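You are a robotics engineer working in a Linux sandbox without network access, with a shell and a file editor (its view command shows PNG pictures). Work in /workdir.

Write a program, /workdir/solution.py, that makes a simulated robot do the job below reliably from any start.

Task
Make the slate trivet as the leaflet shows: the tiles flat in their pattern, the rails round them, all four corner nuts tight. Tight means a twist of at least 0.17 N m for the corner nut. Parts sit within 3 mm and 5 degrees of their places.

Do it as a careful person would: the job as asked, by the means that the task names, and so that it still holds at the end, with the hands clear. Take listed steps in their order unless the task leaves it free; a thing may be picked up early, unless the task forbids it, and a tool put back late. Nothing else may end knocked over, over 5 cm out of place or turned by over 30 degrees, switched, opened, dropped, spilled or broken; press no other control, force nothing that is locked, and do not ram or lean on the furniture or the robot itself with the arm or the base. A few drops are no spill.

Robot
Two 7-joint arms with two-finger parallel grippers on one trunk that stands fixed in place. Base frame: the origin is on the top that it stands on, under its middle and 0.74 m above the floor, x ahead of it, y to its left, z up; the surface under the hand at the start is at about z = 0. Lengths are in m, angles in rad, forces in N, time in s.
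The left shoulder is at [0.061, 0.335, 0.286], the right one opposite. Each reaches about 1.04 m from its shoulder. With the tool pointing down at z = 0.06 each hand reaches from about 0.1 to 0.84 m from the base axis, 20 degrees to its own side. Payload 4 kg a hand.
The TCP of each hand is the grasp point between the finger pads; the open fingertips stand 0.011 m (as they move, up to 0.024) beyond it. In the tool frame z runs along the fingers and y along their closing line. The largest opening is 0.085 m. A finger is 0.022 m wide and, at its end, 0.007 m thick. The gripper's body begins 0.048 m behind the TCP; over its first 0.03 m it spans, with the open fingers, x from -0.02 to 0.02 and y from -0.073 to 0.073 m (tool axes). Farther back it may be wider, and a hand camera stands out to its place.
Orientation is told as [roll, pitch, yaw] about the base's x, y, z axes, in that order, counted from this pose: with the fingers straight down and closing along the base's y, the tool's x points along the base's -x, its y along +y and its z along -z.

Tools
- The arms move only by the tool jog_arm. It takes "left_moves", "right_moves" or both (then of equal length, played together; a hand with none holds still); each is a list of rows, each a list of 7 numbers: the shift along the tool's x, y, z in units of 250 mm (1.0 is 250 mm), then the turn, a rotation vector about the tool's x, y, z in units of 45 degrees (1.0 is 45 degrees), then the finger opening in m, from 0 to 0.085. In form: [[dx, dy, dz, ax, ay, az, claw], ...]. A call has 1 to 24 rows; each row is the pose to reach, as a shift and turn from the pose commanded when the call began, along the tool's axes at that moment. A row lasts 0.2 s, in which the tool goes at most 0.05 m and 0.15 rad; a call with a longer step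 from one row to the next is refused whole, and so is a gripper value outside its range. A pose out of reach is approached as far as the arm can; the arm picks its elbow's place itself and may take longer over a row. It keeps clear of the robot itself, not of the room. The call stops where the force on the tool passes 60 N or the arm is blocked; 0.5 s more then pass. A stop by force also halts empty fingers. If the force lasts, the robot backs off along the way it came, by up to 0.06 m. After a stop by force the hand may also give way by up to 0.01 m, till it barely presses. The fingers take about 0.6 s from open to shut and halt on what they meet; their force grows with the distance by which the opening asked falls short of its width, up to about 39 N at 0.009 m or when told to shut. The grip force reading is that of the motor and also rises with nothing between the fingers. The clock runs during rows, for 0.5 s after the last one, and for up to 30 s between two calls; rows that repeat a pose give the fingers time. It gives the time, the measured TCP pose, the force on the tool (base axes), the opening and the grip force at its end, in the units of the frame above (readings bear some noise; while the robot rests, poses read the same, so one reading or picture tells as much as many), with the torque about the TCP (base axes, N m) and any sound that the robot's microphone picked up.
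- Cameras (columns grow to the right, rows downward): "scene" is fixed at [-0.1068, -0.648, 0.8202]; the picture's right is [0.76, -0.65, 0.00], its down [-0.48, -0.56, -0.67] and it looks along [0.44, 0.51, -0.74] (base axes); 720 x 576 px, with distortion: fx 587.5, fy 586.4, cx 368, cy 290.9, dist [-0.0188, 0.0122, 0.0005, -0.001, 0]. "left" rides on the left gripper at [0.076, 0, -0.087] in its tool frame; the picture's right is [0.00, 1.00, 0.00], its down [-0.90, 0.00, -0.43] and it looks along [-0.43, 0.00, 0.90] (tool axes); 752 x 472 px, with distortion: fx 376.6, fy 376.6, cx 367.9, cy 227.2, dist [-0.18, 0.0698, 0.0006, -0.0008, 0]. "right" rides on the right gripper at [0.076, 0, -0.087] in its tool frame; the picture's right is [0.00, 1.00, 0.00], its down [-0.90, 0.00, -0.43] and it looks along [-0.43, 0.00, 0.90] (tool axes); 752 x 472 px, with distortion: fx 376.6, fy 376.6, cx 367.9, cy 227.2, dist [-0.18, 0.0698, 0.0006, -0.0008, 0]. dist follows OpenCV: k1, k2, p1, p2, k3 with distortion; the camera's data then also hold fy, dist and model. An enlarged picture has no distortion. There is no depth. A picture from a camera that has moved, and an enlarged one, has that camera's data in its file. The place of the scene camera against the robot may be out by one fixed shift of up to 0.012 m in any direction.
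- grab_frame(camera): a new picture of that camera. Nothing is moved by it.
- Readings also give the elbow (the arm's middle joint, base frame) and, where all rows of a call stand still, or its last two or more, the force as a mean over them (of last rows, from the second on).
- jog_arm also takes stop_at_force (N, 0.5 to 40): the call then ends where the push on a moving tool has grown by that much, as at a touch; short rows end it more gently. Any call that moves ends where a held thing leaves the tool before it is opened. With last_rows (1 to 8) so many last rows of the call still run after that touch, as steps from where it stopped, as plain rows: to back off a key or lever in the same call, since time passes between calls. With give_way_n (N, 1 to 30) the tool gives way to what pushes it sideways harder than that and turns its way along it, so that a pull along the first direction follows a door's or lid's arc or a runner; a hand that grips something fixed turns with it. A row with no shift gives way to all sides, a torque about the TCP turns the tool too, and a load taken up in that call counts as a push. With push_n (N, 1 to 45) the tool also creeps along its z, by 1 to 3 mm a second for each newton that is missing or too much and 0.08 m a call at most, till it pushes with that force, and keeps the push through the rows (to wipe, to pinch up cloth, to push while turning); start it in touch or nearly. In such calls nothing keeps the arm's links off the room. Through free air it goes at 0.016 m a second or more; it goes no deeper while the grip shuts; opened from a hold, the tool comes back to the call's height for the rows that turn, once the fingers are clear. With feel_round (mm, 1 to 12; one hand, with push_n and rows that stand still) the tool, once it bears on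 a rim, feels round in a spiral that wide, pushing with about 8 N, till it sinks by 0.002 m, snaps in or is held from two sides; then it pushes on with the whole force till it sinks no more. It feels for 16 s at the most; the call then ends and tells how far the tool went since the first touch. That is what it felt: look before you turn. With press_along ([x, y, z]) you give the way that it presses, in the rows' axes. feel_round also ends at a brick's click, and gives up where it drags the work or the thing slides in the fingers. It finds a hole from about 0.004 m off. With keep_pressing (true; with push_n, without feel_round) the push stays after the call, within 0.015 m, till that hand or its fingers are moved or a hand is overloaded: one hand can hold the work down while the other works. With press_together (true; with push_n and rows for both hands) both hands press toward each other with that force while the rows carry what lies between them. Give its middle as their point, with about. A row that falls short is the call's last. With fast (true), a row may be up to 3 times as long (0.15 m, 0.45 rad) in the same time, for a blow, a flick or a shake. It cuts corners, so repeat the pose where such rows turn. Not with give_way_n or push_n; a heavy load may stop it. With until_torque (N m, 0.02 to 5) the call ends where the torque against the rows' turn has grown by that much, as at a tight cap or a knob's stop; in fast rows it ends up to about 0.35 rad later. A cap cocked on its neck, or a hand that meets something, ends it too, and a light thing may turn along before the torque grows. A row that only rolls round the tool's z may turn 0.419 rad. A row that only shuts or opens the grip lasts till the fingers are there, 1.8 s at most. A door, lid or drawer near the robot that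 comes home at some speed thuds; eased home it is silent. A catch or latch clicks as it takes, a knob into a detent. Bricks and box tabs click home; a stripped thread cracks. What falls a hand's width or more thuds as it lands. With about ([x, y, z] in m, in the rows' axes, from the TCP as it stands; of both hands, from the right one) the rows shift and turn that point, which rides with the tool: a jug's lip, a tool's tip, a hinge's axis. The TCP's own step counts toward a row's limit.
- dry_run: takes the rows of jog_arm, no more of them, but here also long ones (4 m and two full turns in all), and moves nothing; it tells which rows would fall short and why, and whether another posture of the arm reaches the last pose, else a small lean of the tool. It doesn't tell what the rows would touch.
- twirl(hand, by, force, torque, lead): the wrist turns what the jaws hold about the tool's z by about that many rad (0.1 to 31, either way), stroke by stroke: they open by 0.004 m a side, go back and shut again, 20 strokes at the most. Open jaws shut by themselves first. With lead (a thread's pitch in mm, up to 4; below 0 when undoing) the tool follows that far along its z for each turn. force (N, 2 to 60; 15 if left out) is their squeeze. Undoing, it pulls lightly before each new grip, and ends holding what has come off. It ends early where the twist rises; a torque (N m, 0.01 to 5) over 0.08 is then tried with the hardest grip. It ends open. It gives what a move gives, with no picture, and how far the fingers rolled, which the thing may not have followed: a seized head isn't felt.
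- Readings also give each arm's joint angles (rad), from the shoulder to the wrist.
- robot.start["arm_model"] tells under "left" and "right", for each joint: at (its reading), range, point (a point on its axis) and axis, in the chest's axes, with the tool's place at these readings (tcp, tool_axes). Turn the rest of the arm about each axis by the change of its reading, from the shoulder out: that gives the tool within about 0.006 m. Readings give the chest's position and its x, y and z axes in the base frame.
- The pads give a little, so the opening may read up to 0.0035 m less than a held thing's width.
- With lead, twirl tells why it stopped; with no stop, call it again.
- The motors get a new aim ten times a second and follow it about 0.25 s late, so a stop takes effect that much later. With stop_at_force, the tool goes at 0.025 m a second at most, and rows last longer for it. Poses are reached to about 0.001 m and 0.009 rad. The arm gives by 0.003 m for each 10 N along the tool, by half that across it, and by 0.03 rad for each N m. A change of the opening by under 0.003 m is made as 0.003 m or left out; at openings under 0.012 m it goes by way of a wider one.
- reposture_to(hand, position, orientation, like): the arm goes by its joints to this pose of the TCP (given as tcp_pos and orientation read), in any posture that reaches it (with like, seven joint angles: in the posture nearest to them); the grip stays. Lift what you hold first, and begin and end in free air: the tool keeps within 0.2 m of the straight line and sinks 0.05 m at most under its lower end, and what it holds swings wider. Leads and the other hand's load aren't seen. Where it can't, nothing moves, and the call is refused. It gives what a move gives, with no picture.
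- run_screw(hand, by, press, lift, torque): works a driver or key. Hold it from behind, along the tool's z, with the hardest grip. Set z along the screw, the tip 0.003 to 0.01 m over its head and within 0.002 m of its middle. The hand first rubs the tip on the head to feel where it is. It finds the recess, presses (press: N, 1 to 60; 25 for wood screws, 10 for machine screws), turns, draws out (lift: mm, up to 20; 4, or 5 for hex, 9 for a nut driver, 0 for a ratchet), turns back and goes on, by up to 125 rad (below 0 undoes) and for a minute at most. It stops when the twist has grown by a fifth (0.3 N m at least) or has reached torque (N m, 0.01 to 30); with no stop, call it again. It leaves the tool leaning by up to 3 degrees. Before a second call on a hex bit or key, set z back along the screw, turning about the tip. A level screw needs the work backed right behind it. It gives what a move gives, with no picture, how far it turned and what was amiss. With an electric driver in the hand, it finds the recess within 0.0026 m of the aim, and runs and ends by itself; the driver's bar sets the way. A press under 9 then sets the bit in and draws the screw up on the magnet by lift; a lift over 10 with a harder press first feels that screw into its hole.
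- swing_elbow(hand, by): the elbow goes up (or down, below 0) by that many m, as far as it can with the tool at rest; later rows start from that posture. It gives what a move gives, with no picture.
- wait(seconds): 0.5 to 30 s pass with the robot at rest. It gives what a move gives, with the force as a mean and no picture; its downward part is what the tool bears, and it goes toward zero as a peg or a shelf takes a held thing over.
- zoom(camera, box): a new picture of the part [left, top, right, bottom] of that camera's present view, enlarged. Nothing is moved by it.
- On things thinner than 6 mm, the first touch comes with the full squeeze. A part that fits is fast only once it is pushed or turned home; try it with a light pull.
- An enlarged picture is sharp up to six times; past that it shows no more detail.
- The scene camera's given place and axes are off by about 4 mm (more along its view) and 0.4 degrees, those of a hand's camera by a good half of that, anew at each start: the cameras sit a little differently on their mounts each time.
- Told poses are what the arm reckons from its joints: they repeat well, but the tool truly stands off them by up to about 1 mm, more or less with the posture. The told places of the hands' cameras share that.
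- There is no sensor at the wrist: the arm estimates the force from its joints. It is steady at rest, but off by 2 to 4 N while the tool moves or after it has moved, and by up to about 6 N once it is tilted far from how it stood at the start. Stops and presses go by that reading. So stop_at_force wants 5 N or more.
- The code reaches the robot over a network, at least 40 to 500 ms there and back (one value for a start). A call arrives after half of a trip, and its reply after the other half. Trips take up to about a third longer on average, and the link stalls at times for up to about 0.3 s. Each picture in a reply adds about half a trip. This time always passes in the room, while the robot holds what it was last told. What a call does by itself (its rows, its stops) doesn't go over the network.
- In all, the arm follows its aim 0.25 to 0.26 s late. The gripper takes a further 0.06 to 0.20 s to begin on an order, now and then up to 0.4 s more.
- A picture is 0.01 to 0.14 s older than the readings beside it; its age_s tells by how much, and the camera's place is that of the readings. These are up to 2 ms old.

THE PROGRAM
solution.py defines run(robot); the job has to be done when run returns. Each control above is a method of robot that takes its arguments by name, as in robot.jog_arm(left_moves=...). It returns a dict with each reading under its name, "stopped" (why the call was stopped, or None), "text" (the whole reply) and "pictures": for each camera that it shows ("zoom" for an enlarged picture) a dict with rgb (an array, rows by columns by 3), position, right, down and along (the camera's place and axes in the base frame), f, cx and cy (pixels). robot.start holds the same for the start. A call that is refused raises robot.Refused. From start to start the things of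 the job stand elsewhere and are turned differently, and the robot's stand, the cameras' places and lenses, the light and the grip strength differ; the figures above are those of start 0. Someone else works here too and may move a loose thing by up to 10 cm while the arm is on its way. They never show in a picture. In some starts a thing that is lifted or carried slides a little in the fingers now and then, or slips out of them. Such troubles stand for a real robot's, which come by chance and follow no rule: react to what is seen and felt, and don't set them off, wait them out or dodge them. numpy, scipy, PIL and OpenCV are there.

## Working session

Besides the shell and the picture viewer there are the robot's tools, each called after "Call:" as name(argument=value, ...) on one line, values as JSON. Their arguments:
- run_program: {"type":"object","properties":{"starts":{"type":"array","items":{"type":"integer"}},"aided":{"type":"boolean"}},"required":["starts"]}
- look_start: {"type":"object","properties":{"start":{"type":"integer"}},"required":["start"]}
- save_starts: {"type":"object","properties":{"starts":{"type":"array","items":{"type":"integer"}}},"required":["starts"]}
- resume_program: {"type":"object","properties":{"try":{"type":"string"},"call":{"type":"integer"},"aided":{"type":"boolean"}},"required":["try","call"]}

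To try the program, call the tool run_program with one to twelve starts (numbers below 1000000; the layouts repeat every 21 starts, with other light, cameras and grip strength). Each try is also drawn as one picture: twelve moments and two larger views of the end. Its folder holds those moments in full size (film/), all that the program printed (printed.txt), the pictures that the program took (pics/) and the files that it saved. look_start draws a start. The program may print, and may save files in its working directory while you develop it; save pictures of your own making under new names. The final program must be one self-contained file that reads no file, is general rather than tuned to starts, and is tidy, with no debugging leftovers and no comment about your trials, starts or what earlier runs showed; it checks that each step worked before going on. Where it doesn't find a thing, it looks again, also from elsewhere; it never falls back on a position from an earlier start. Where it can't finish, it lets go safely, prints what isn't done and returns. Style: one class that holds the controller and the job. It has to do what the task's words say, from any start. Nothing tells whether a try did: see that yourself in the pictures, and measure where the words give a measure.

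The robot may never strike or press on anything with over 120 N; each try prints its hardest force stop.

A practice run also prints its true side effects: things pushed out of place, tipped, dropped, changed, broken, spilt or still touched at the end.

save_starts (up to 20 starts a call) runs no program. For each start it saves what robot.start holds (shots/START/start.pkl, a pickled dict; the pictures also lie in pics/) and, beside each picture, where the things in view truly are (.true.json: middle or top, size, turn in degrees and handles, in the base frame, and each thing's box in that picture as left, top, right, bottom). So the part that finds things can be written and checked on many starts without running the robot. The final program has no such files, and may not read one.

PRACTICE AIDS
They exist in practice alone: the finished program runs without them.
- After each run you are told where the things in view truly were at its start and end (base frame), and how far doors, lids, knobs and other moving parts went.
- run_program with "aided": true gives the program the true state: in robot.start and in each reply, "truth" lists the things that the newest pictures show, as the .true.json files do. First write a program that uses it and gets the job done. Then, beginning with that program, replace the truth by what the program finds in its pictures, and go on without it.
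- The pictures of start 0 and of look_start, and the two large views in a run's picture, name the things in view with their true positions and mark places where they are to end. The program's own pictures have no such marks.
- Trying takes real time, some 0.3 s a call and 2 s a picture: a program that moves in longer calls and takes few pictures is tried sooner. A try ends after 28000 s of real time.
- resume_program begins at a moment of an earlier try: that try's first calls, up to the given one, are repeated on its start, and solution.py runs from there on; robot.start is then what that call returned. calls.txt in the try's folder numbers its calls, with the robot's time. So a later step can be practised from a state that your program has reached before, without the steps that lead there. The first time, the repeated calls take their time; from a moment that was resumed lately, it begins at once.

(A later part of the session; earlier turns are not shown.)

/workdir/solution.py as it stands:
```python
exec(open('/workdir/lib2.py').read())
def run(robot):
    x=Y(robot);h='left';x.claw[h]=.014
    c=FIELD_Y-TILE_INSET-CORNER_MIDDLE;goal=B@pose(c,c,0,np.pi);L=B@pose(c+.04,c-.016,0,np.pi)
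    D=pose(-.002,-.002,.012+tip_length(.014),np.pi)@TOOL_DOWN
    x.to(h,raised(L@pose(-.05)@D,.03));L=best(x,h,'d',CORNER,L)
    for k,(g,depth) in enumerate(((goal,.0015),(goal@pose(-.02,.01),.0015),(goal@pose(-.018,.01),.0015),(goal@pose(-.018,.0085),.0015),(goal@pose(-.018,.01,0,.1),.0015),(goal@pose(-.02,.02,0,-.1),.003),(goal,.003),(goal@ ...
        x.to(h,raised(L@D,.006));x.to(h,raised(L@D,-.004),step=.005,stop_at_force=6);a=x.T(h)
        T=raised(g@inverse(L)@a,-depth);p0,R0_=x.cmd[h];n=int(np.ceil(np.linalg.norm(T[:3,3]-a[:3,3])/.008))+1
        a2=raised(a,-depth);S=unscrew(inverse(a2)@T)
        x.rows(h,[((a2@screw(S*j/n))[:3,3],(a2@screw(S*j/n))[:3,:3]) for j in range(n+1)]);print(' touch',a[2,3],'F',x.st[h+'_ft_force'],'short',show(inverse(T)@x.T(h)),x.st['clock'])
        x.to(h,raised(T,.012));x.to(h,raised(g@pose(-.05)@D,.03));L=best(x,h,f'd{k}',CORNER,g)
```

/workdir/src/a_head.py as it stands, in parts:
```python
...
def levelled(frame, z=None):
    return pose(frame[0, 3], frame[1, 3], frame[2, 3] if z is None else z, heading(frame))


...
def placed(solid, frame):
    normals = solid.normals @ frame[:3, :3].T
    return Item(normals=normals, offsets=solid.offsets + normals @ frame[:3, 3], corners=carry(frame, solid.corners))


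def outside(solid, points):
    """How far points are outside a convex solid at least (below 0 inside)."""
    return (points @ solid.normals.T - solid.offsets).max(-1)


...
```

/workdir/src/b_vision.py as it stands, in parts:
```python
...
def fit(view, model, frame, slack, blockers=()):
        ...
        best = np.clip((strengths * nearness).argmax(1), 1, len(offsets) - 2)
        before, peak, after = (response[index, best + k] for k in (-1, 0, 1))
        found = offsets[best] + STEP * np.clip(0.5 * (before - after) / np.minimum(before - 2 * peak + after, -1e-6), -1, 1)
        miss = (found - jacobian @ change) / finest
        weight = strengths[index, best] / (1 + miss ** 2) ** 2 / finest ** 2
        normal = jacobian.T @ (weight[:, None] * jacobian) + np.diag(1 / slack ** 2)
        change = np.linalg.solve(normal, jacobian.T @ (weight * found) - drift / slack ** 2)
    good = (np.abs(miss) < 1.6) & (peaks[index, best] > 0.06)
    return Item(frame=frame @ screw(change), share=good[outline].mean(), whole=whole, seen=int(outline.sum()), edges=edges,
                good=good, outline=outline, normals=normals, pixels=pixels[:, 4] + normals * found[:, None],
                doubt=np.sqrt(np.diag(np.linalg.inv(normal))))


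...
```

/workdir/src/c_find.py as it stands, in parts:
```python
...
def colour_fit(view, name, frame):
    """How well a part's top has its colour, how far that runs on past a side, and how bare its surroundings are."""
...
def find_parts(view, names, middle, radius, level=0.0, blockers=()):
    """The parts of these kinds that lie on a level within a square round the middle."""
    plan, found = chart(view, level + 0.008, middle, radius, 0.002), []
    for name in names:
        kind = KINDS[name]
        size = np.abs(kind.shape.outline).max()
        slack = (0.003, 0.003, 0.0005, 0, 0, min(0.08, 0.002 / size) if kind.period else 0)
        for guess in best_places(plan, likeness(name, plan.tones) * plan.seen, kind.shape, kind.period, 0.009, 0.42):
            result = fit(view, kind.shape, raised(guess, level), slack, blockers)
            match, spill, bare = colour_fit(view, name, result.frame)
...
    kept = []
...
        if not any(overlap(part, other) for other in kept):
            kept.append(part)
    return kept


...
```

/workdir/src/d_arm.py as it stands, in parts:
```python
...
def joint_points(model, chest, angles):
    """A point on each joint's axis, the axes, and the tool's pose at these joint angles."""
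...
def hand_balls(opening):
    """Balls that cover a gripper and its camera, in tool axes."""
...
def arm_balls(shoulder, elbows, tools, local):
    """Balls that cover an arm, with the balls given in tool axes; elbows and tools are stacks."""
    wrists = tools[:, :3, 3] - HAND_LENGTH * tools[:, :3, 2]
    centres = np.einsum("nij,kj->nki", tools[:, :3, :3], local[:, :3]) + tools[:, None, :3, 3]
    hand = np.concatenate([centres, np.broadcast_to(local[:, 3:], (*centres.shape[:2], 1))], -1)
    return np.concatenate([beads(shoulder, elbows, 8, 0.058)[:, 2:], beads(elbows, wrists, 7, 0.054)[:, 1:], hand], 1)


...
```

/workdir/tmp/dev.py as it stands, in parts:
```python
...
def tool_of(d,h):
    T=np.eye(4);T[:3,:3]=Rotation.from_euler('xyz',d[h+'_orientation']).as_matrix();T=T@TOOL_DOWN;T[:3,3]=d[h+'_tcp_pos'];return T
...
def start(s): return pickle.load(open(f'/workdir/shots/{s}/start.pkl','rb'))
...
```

View /workdir/tmp/b.png

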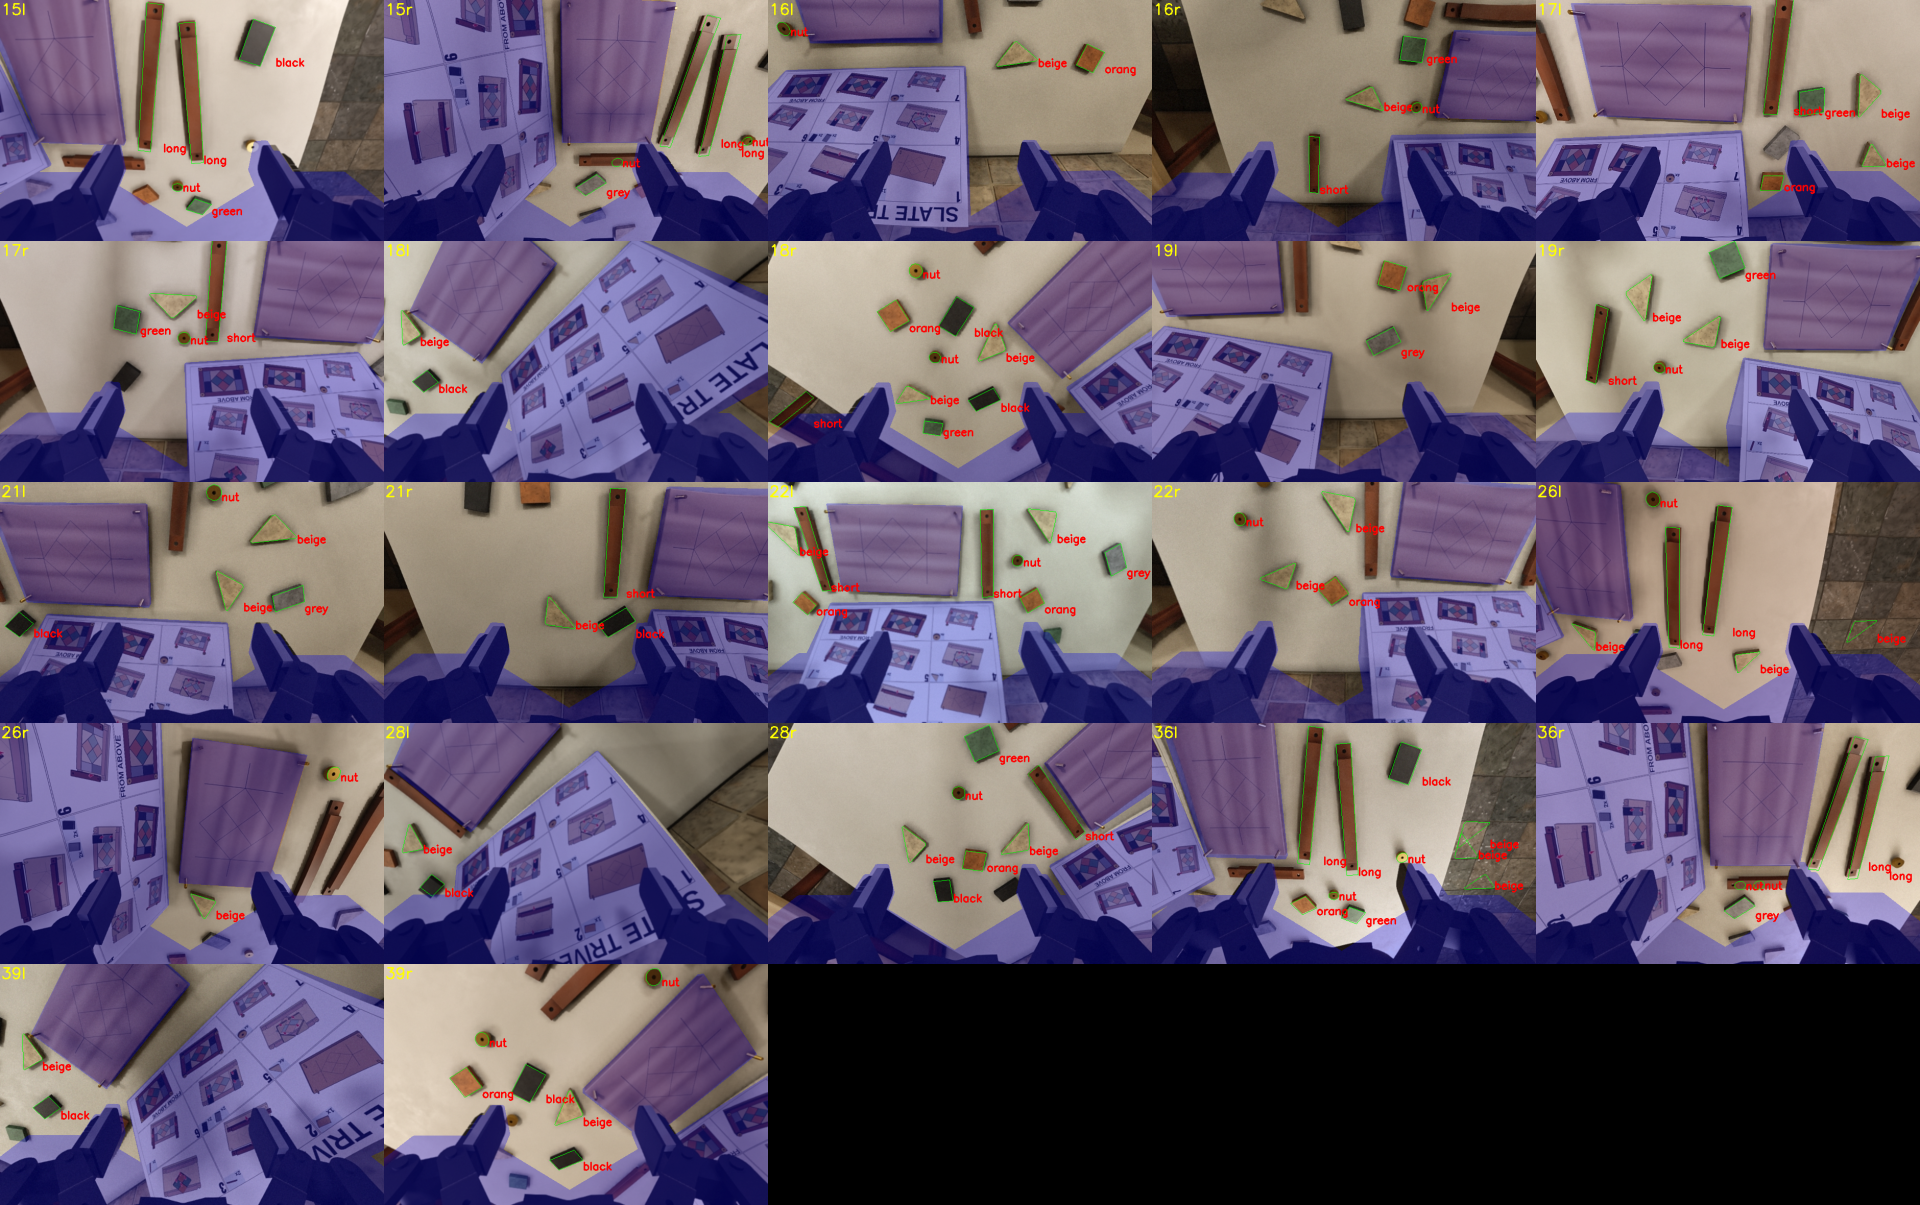

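```bash
cd /workdir; python - <<'E'
p='/workdir/src/c_find.py';s=open(p).read()
a=s.index("            match, spill, bare = colour_fit(view, name, result.frame)");b=s.index("    kept = []")
s=s[:a]+'''            match, spill, bare = colour_fit(view, name, result.frame)
            merit = result.share * result.whole * match * min(1.0, bare / 0.8) * (1 - 0.5 * spill)
            if result.share > 0.65 and result.whole > 0.85 and merit > 0.5:
                found.append(Item(name=name, frame=levelled(result.frame, level), merit=merit, size=size))
'''+s[b:]
s=s.replace("key=lambda part: -part.merit):","key=lambda part: -part.merit - 3 * part.size):")
open(p,'w').write(s)
p='/workdir/src/b_vision.py';s=open(p).read()
s=s.replace("whole=whole, contrast=np.median(peak[outline]), seen","whole=whole, seen")
open(p,'w').write(s)
p='/workdir/tmp/f3.py';s=open(p).read()
s=s.replace(".dbg",".merit")
open(p,'w').write(s)
E
python tmp/f3.py; grep -l dry_run runs/*/solution.py; cat src/c_find.py | sed -n 1,125p
```

```text
0 right EXTRA black tile [ 0.6173 -0.3156] 1.0
3 right EXTRA black tile [ 0.4928 -0.3923] 1.0
4 right EXTRA black tile [ 0.543  -0.7017] 1.0
6 right EXTRA black tile [ 0.4106 -0.4399] 0.62
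7 right EXTRA black tile [ 0.7875 -0.3149] 1.0
9 right EXTRA black tile [ 0.6391 -0.3189] 1.0
10 left MISS beige tile [0.4879 0.4189] 0.77 1.0 [1.   0.78 1.  ] el 0.79
10 right EXTRA black tile [ 0.5643 -0.3142] 1.0
13 left MISS green tile [ 0.6   -0.367] 0.59 1.0 [0.84 1.   0.87] el 0.62
13 left MISS beige tile [ 0.6501 -0.4219] 1.0 1.0 [1.   0.   0.88] el 0.57
13 left EXTRA green tile [ 0.6005 -0.3802] 1.0
18 left MISS green tile [ 0.822 -0.467] 1.0 0.91 [1.   0.   0.99] el 0.54
18 left EXTRA black tile [ 0.724  -0.3342] 1.0
18 right EXTRA black tile [ 0.7275 -0.3353] 1.0
21 left EXTRA black tile [ 0.6125 -0.3164] 0.86
21 right EXTRA black tile [ 0.6136 -0.3187] 0.99
166 [[ 2.9147  0.2944]
 [ 6.217   0.8463]
 [11.6567  1.2864]] 2.964519739151001
beige tile 59 0.57 0.77 1.0
grey tile 15 0.78 0.79 0.94
nut 36 0.74 0.94 1.0
long rail 16 0.62 0.77 0.97
short rail 26 0.71 0.78 0.99
orange tile 21 0.76 0.91 1.0
black tile 12 0.7 0.86 1.0
green tile 17 0.74 0.9 1.0
# ---------------------------------------------------------------- finding things

# Lowest and highest tones of each thing against the bare table.
COLOURS = {name: np.array(ranges).T for name, ranges in {
    "table": [(-0.5, 0.25), (-0.08, 0.1), (-0.05, 0.05)],
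    "board": [(-0.65, -0.1), (0.36, 0.68), (0.12, 0.28)],
    "long rail": [(-1.6, -0.3), (0.25, 0.95), (0.22, 0.65)],
    "short rail": [(-1.6, -0.3), (0.25, 0.95), (0.22, 0.65)],
    "orange tile": [(-0.85, -0.25), (0.55, 1.1), (0.29, 0.52)],
    "green tile": [(-1.2, -0.15), (-0.2, 0.05), (-0.35, -0.11)],
    "beige tile": [(-0.6, 0.05), (0.14, 0.31), (0.02, 0.13)],
    "grey tile": [(-0.62, -0.2), (-0.18, -0.045), (-0.05, 0.03)],
    "black tile": [(-2.2, -0.72), (-0.15, 0.08), (-0.05, 0.07)],
    "nut": [(-1.7, 0.5), (0.3, 1.5), (-0.05, 0.38)],
}.items()}


def likeness(name, tones):
    low, high = COLOURS[name]
    return np.clip(np.minimum(tones - low, high - tones) / (0.2, 0.065, 0.05) + 1, 0, 1).min(-1)


def table_tint(view):
    """The tones of the bare table: the least warm of the bright colours in the picture."""
    tones = view.tones[::4, ::4][view.blocked[::4, ::4] == 0]
    tones = tones[tones[:, 0] > np.percentile(tones[:, 0], 95) - 0.4]
    return np.median(tones[np.abs(tones[:, 1] - np.percentile(tones[:, 1], 15)) < 0.08], 0)


def lighting(tones):
    """How bright the bare table would be where the table or the board shows these tones."""
    return tones[..., 0] + 0.35 * np.clip(tones[..., 1] / 0.5, 0, 1)


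def chart(view, z, middle, radius, cell):
    """A picture laid out on the level z as seen from straight above, in tones against the table."""
    steps = np.arange(-radius, radius, cell)
    points = np.dstack(np.meshgrid(middle[0] + steps, middle[1] + steps, [z]))
    pixels = project(view, points)
    seen = in_sight(view, pixels) & (unit(view.frame[:3, 3] - points)[..., 2] > 0.3)
    tones = sample(cv2.GaussianBlur(view.tones, (0, 0), 0.8), pixels) - view.tint.astype(np.float32)
    window = np.ones((2 * int(0.04 / cell) + 1,) * 2, np.uint8)
    light = cv2.dilate(np.where(seen, lighting(tones), -9).astype(np.float32), window)
    light = cv2.erode(np.where(seen, light, 9).astype(np.float32), window)
    bare = (seen & (np.abs(tones[..., 1]) < 0.1) & (tones[..., 0] > light - 0.1)).astype(np.float32)
    size = (int(0.12 / cell),) * 2
    tones[..., 1:] -= cv2.blur(tones[..., 1:] * bare[..., None], size) / (cv2.blur(bare, size)[..., None] + 0.05)
    tones[..., 0] -= np.maximum(light, -1.0)
    return Item(points=points, tones=tones, seen=seen, cell=cell)


def best_places(plan, evidence, model, period, band, least):
    """Poses, best first, where the evidence fills a model's outline and is lacking round it."""
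    size = np.linalg.norm(model.outline, axis=1).max()
    steps = np.arange(-int((size + band) / plan.cell) - 1, int((size + band) / plan.cell) + 2) * plan.cell
    grid, column = np.dstack(np.meshgrid(steps, steps, [0.0])), prism(model.outline, -1, 1)
    yaws = np.linspace(0, period, max(1, int(period * size / (0.7 * band))), endpoint=False)
    best, best_yaw = np.full(evidence.shape, -1.0, np.float32), np.zeros(evidence.shape)
    for yaw in yaws:
        distance = outside(placed(column, pose(yaw=yaw)), grid)
        inner, outer = distance < -0.15 * band, (distance > 0.3 * band) & (distance < 1.2 * band)
        kernel = (inner / inner.sum() - outer / outer.sum()).astype(np.float32)
        score = cv2.filter2D(evidence.astype(np.float32), -1, kernel, borderType=cv2.BORDER_CONSTANT)
        best_yaw[score > best] = yaw
        best = np.maximum(best, score)
    peaks = np.argwhere((best > least) & (best >= ndimage.maximum_filter(best, int(0.025 / plan.cell))))
    peaks = sorted(map(tuple, peaks), key=lambda peak: -best[peak])
    return [pose(*plan.points[peak][:2], 0, best_yaw[peak]) for peak in peaks[:8]]


def colour_fit(view, name, frame):
    """How well a part's top has its colour, how far that runs on past a side, and how bare its surroundings are."""
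    model = KINDS[name].shape
    outline, normals = model.outline, model.body.normals[:-2, :2]
    middles = (outline + np.roll(outline, -1, 0)) / 2

    def tones_at(points, z):
        pixels = project(view, carry(frame, np.c_[points, np.full(len(points), z)]))
        return sample(view.tones, pixels[None])[0] - view.tint, in_sight(view, pixels)

    ring, seen = tones_at(np.vstack([p + d * normals for p in (outline, middles) for d in (0.014, 0.024)]), 0)
    top, shown = tones_at(np.vstack([f * p for p in (outline, middles) for f in (0.45, 0.6, 0.75)]), model.top)
    if seen.sum() < 4 or shown.sum() < 4:
        return 0.0, 1.0, 0.0
    white = np.array([np.percentile(lighting(ring[seen]), 70), 0, 0])
    bare = np.maximum(likeness("table", ring[seen] - white), likeness("board", ring[seen] - white))
    beyond = [tones_at(middles + 0.008 * normals, z) for z in (0, model.top)]
    spill = np.min([likeness(name, tones - white) * visible for tones, visible in beyond], 0)
    return likeness(name, top[shown] - white).mean(), spill.max(), bare.mean() * (white[0] > -0.9)


def find_parts(view, names, middle, radius, level=0.0, blockers=()):
    """The parts of these kinds that lie on a level within a square round the middle."""
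    plan, found = chart(view, level + 0.008, middle, radius, 0.002), []
    for name in names:
        kind = KINDS[name]
        size = np.abs(kind.shape.outline).max()
        slack = (0.003, 0.003, 0.0005, 0, 0, min(0.08, 0.002 / size) if kind.period else 0)
        for guess in best_places(plan, likeness(name, plan.tones) * plan.seen, kind.shape, kind.period, 0.009, 0.42):
            result = fit(view, kind.shape, raised(guess, level), slack, blockers)
            match, spill, bare = colour_fit(view, name, result.frame)
            merit = result.share * result.whole * match * min(1.0, bare / 0.8) * (1 - 0.5 * spill)
            if result.share > 0.65 and result.whole > 0.85 and merit > 0.5:
                found.append(Item(name=name, frame=levelled(result.frame, level), merit=merit, size=size))
    kept = []
    for part in sorted(found, key=lambda part: -part.merit - 3 * part.size):
        if not any(overlap(part, other) for other in kept):
            kept.append(part)
    return kept


def overlap(part, other):
    """Whether the middle of one of two parts lies within the other."""
    return any(outside(placed(prism(KINDS[a.name].shape.outline, -1, 1), levelled(a.frame)), b.frame[:3, 3]) < 0.003
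               for a, b in ((part, other), (other, part)))


def fit_together(views, model, guess, slack, mounting):
    """Fit a thing that stands on the table to several pictures: its place and how many edges bear it out.

    The model's pose is the place times its mounting.
    """
    spread = np.array([0.01, 0.01, 0.05])
    fits = [(view, fit(view, model, guess @ mounting, slack)) for view in views]
    fits = [(view, result) for view, result in fits if result.share > 0.45]
```

```bash
cd /workdir; cat > tmp/g1.py <<'E'
exec(open('/workdir/tmp/dev.py').read())
np.set_printoptions(precision=2)
R=pickle.load(open('tmp/room.pkl','rb'))
for s in list(range(20))+[21,22,26,28,36,39]:
    d=start(s);B,L,W=R[s];o=[]
    for h in HANDS:
        P,A,T=joint_points(d['arm_model'][h],d['chest position'],d[h+'_joint angles'])
        b=arm_balls(P[1],np.array([d[h+'_elbow']]),tool_of(d,h)[None],hand_balls(.085))[0]
        o+=[np.array(d[h+'_joint angles']),np.array(d[h+'_tcp_pos']),'leaf %.2f wall %.2f |'%((outside(placed(LEAFLET,L),b[:,:3])-b[:,3]).min(),(outside(placed(WALL,W),b[:,:3])-b[:,3]).min())]
    print(s,*o)
print([ (h,np.array(start(s)['arm_model'][h]['point'][0])) for s in (0,5,7,21) for h in HANDS])
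E
python tmp/g1.py; grep -h "repo" runs/00[4579]_start1/printed.txt | cut -c1-200
```

```text
0 [ 0.17  0.43 -0.52  1.53  0.22  1.25  2.41] [0.45 0.1  0.26] leaf 0.24 wall 0.33 | [ 1.91 -0.69  1.28  1.77  0.65  1.6   2.46] [ 0.4  -0.37  0.32] leaf 0.29 wall 0.38 |
1 [-0.07  0.21 -0.53  1.61  0.11  1.35  2.67] [0.42 0.2  0.32] leaf 0.28 wall 0.37 | [-0.43  0.57 -1.08  1.52  0.51  1.35  2.45] [ 0.49 -0.23  0.27] leaf 0.20 wall 0.29 |
2 [ 0.1   0.38 -0.57  1.49  0.21  1.33  2.45] [0.44 0.12 0.29] leaf 0.23 wall 0.28 | [-0.74  0.62 -1.46  1.54  0.61  1.53  2.42] [ 0.46 -0.29  0.31] leaf 0.21 wall 0.27 |
3 [ 0.17  0.43 -0.53  1.52  0.22  1.25  2.41] [0.45 0.1  0.26] leaf 0.26 wall 0.35 | [-0.41  0.57 -1.03  1.54  0.5   1.32  2.46] [ 0.49 -0.23  0.26] leaf 0.22 wall 0.30 |
4 [ 0.66  0.77  0.06  0.66 -0.04  1.71  2.52] [ 0.54 -0.03  0.32] leaf 0.15 wall 0.23 | [-0.07  0.5   0.62  1.46 -0.29  1.27 -2.43] [ 0.49 -0.54  0.25] leaf 0.16 wall 0.28 |
5 [-0.65  0.53 -1.49  1.68  0.53  1.44  2.24] [0.41 0.22 0.3 ] leaf 0.44 wall 0.58 | [ 0.06  0.37 -0.64  1.42  0.23  1.42  2.44] [ 0.44 -0.12  0.32] leaf 0.08 wall 0.05 |
6 [ 0.15  0.3  -0.43  1.46  0.12  1.41  2.56] [0.44 0.14 0.33] leaf 0.31 wall 0.34 | [-0.58  0.58 -1.23  1.56  0.56  1.39  2.44] [ 0.48 -0.26  0.28] leaf 0.23 wall 0.30 |
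7 [0.75 0.32 0.   1.57 0.   1.25 2.39] [0.37 0.04 0.28] leaf 0.20 wall 0.28 | [ 2.05 -0.54  1.25  1.75  0.51  1.57  2.3 ] [ 0.37 -0.27  0.35] leaf 0.41 wall 0.49 |
8 [ 0.58  0.46  1.1   1.48 -0.41  1.45 -2.62] [0.5  0.38 0.31] leaf 0.24 wall 0.28 | [ 0.41  0.49 -0.34  1.4   0.16  1.28  2.39] [ 0.46 -0.05  0.26] leaf 0.24 wall 0.31 |
9 [-0.49  0.43 -1.01  1.43  0.36  1.48  2.63] [0.48 0.26 0.34] leaf 0.25 wall 0.29 | [-0.4   0.55 -0.94  1.41  0.44  1.4   2.6 ] [ 0.52 -0.26  0.29] leaf 0.17 wall 0.26 |
10 [-0.07  0.37 -0.76  1.53  0.26  1.35  2.44] [0.44 0.14 0.3 ] leaf 0.28 wall 0.34 | [-0.5   0.54 -1.19  1.4   0.49  1.52  2.49] [ 0.49 -0.24  0.33] leaf 0.23 wall 0.29 |
11 [ 0.11  0.41 -0.59  1.51  0.23  1.3   2.42] [0.45 0.11 0.28] leaf 0.05 wall 0.17 | [-0.62  0.6  -1.34  1.49  0.58  1.51  2.43] [ 0.48 -0.26  0.31] leaf 0.29 wall 0.41 |
12 [ 0.68  0.33 -0.1   1.57  0.04  1.24  2.36] [0.37 0.03 0.27] leaf 0.26 wall 0.36 | [ 1.93 -0.66  1.32  1.74  0.63  1.58  2.48] [ 0.4  -0.36  0.32] leaf 0.29 wall 0.32 |
13 [ 0.39  0.2  -0.35  1.5   0.07  1.45  2.4 ] [0.37 0.09 0.35] leaf 0.22 wall 0.25 | [-0.76  0.72 -1.54  1.64  0.72  1.5   2.32] [ 0.46 -0.29  0.28] leaf 0.35 wall 0.45 |
14 [-0.62  0.44 -1.15  1.44  0.4   1.51  2.63] [0.47 0.28 0.34] leaf 0.22 wall 0.31 | [-0.45  0.57 -1.16  1.42  0.52  1.48  2.44] [ 0.49 -0.23  0.31] leaf 0.23 wall 0.28 |
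15 [ 0.01  0.4  -0.65  1.62  0.25  1.21  2.43] [0.44 0.14 0.25] leaf 0.38 wall 0.55 | [-0.17  0.36 -0.81  1.63  0.27  1.26  2.46] [ 0.43 -0.17  0.28] leaf 0.07 wall 0.08 |
16 [ 0.4   0.68 -0.39  0.86  0.24  1.63  2.45] [0.54 0.03 0.33] leaf 0.15 wall 0.18 | [-0.03  0.12  0.56  1.7  -0.07  1.34 -2.54] [ 0.37 -0.51  0.32] leaf 0.30 wall 0.36 |
17 [ 0.2   0.42 -0.46  1.58  0.2   1.19  2.44] [0.45 0.11 0.25] leaf 0.21 wall 0.33 | [-0.68  0.65 -1.42  1.55  0.64  1.49  2.37] [ 0.47 -0.27  0.29] leaf 0.23 wall 0.31 |
18 [ 0.37  0.62 -0.3   0.98  0.18  1.57  2.52] [0.54 0.06 0.32] leaf 0.11 wall 0.15 | [ 0.52  0.52  1.13  1.47 -0.47  1.45 -2.54] [ 0.51 -0.4   0.3 ] leaf 0.40 wall 0.50 |
19 [ 0.53  0.43  0.95  1.4  -0.35  1.48 -2.74] [0.51 0.37 0.33] leaf 0.24 wall 0.26 | [ 0.1   0.41 -0.61  1.5   0.24  1.31  2.41] [ 0.45 -0.11  0.28] leaf 0.20 wall 0.33 |
21 [ 0.23  0.42 -0.47  1.48  0.2   1.29  2.42] [0.45 0.09 0.27] leaf 0.25 wall 0.33 | [ 0.48  0.41  0.98  1.66 -0.35  1.26 -2.57] [ 0.47 -0.41  0.26] leaf 0.21 wall 0.31 |
22 [ 0.12  0.33 -0.52  1.41  0.16  1.44  2.51] [0.44 0.13 0.33] leaf 0.27 wall 0.34 | [-0.58  0.6  -1.32  1.47  0.58  1.51  2.42] [ 0.48 -0.26  0.31] leaf 0.23 wall 0.30 |
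26 [-0.58  0.77 -1.51  1.51  0.77  1.58  2.23] [0.48 0.25 0.29] leaf 0.47 wall 0.60 | [ 0.01  0.39 -0.64  1.62  0.25  1.21  2.44] [ 0.44 -0.14  0.26] leaf 0.07 wall 0.04 |
28 [ 0.3   0.62 -0.4   1.08  0.23  1.48  2.49] [0.54 0.07 0.29] leaf 0.08 wall 0.14 | [ 0.29  0.58  0.99  1.32 -0.48  1.49 -2.48] [ 0.54 -0.46  0.3 ] leaf 0.36 wall 0.51 |
36 [ 0.04  0.39 -0.65  1.51  0.24  1.32  2.42] [0.44 0.12 0.29] leaf 0.39 wall 0.55 | [-0.08  0.35 -0.7   1.62  0.24  1.25  2.47] [ 0.43 -0.16  0.28] leaf 0.07 wall 0.09 |
39 [ 0.42  0.68 -0.33  0.94  0.2   1.55  2.46] [0.54 0.02 0.3 ] leaf 0.12 wall 0.17 | [-0.88  0.63 -1.42  1.78  0.65  1.31  2.44] [ 0.44 -0.32  0.24] leaf 0.37 wall 0.49 |
[('left', array([ 0.06,  0.33, -0.13])), ('right', array([ 0.06, -0.33, -0.13])), ('left', array([ 0.06,  0.33, -0.13])), ('right', array([ 0.06, -0.33, -0.13])), ('left', array([ 0.06,  0.33, -0.13])), ('right', array([ 0.06, -0.33, -0.13])), ('left', array([ 0.06,  0.33, -0.13])), ('right', array([ 0.06, -0.33, -0.13]))]
repo left [-0.6212 -0.0397  0.      1.7597 -0.      1.4214  2.192 ] 5.551115123125783e-17 [-0.613, -0.04, 0.01, 1.761, -0.002, 1.421, 2.194] 2.3
repo right [-0.6206 -0.0398  0.      1.76    0.      1.4215  2.1916] 8.918302520459741e-17 [-0.705, -0.038, -0.079, 1.759, -0.003, 1.419, 2.194] 6.0
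repo right [-0.359  -0.189   0.      2.22    0.      1.1107 -1.2117] 2.7755575615628914e-16 [-0.403, -0.187, -0.04, 2.218, -0.005, 1.108, -1.201] 11.3
repo left [0.4912 0.1697 0.     2.2748 0.     0.6969 1.1503] 2.7755575615628914e-16 [0.487, 0.171, -0.002, 2.274, -0.003, 0.696, 1.159] 16.4
```

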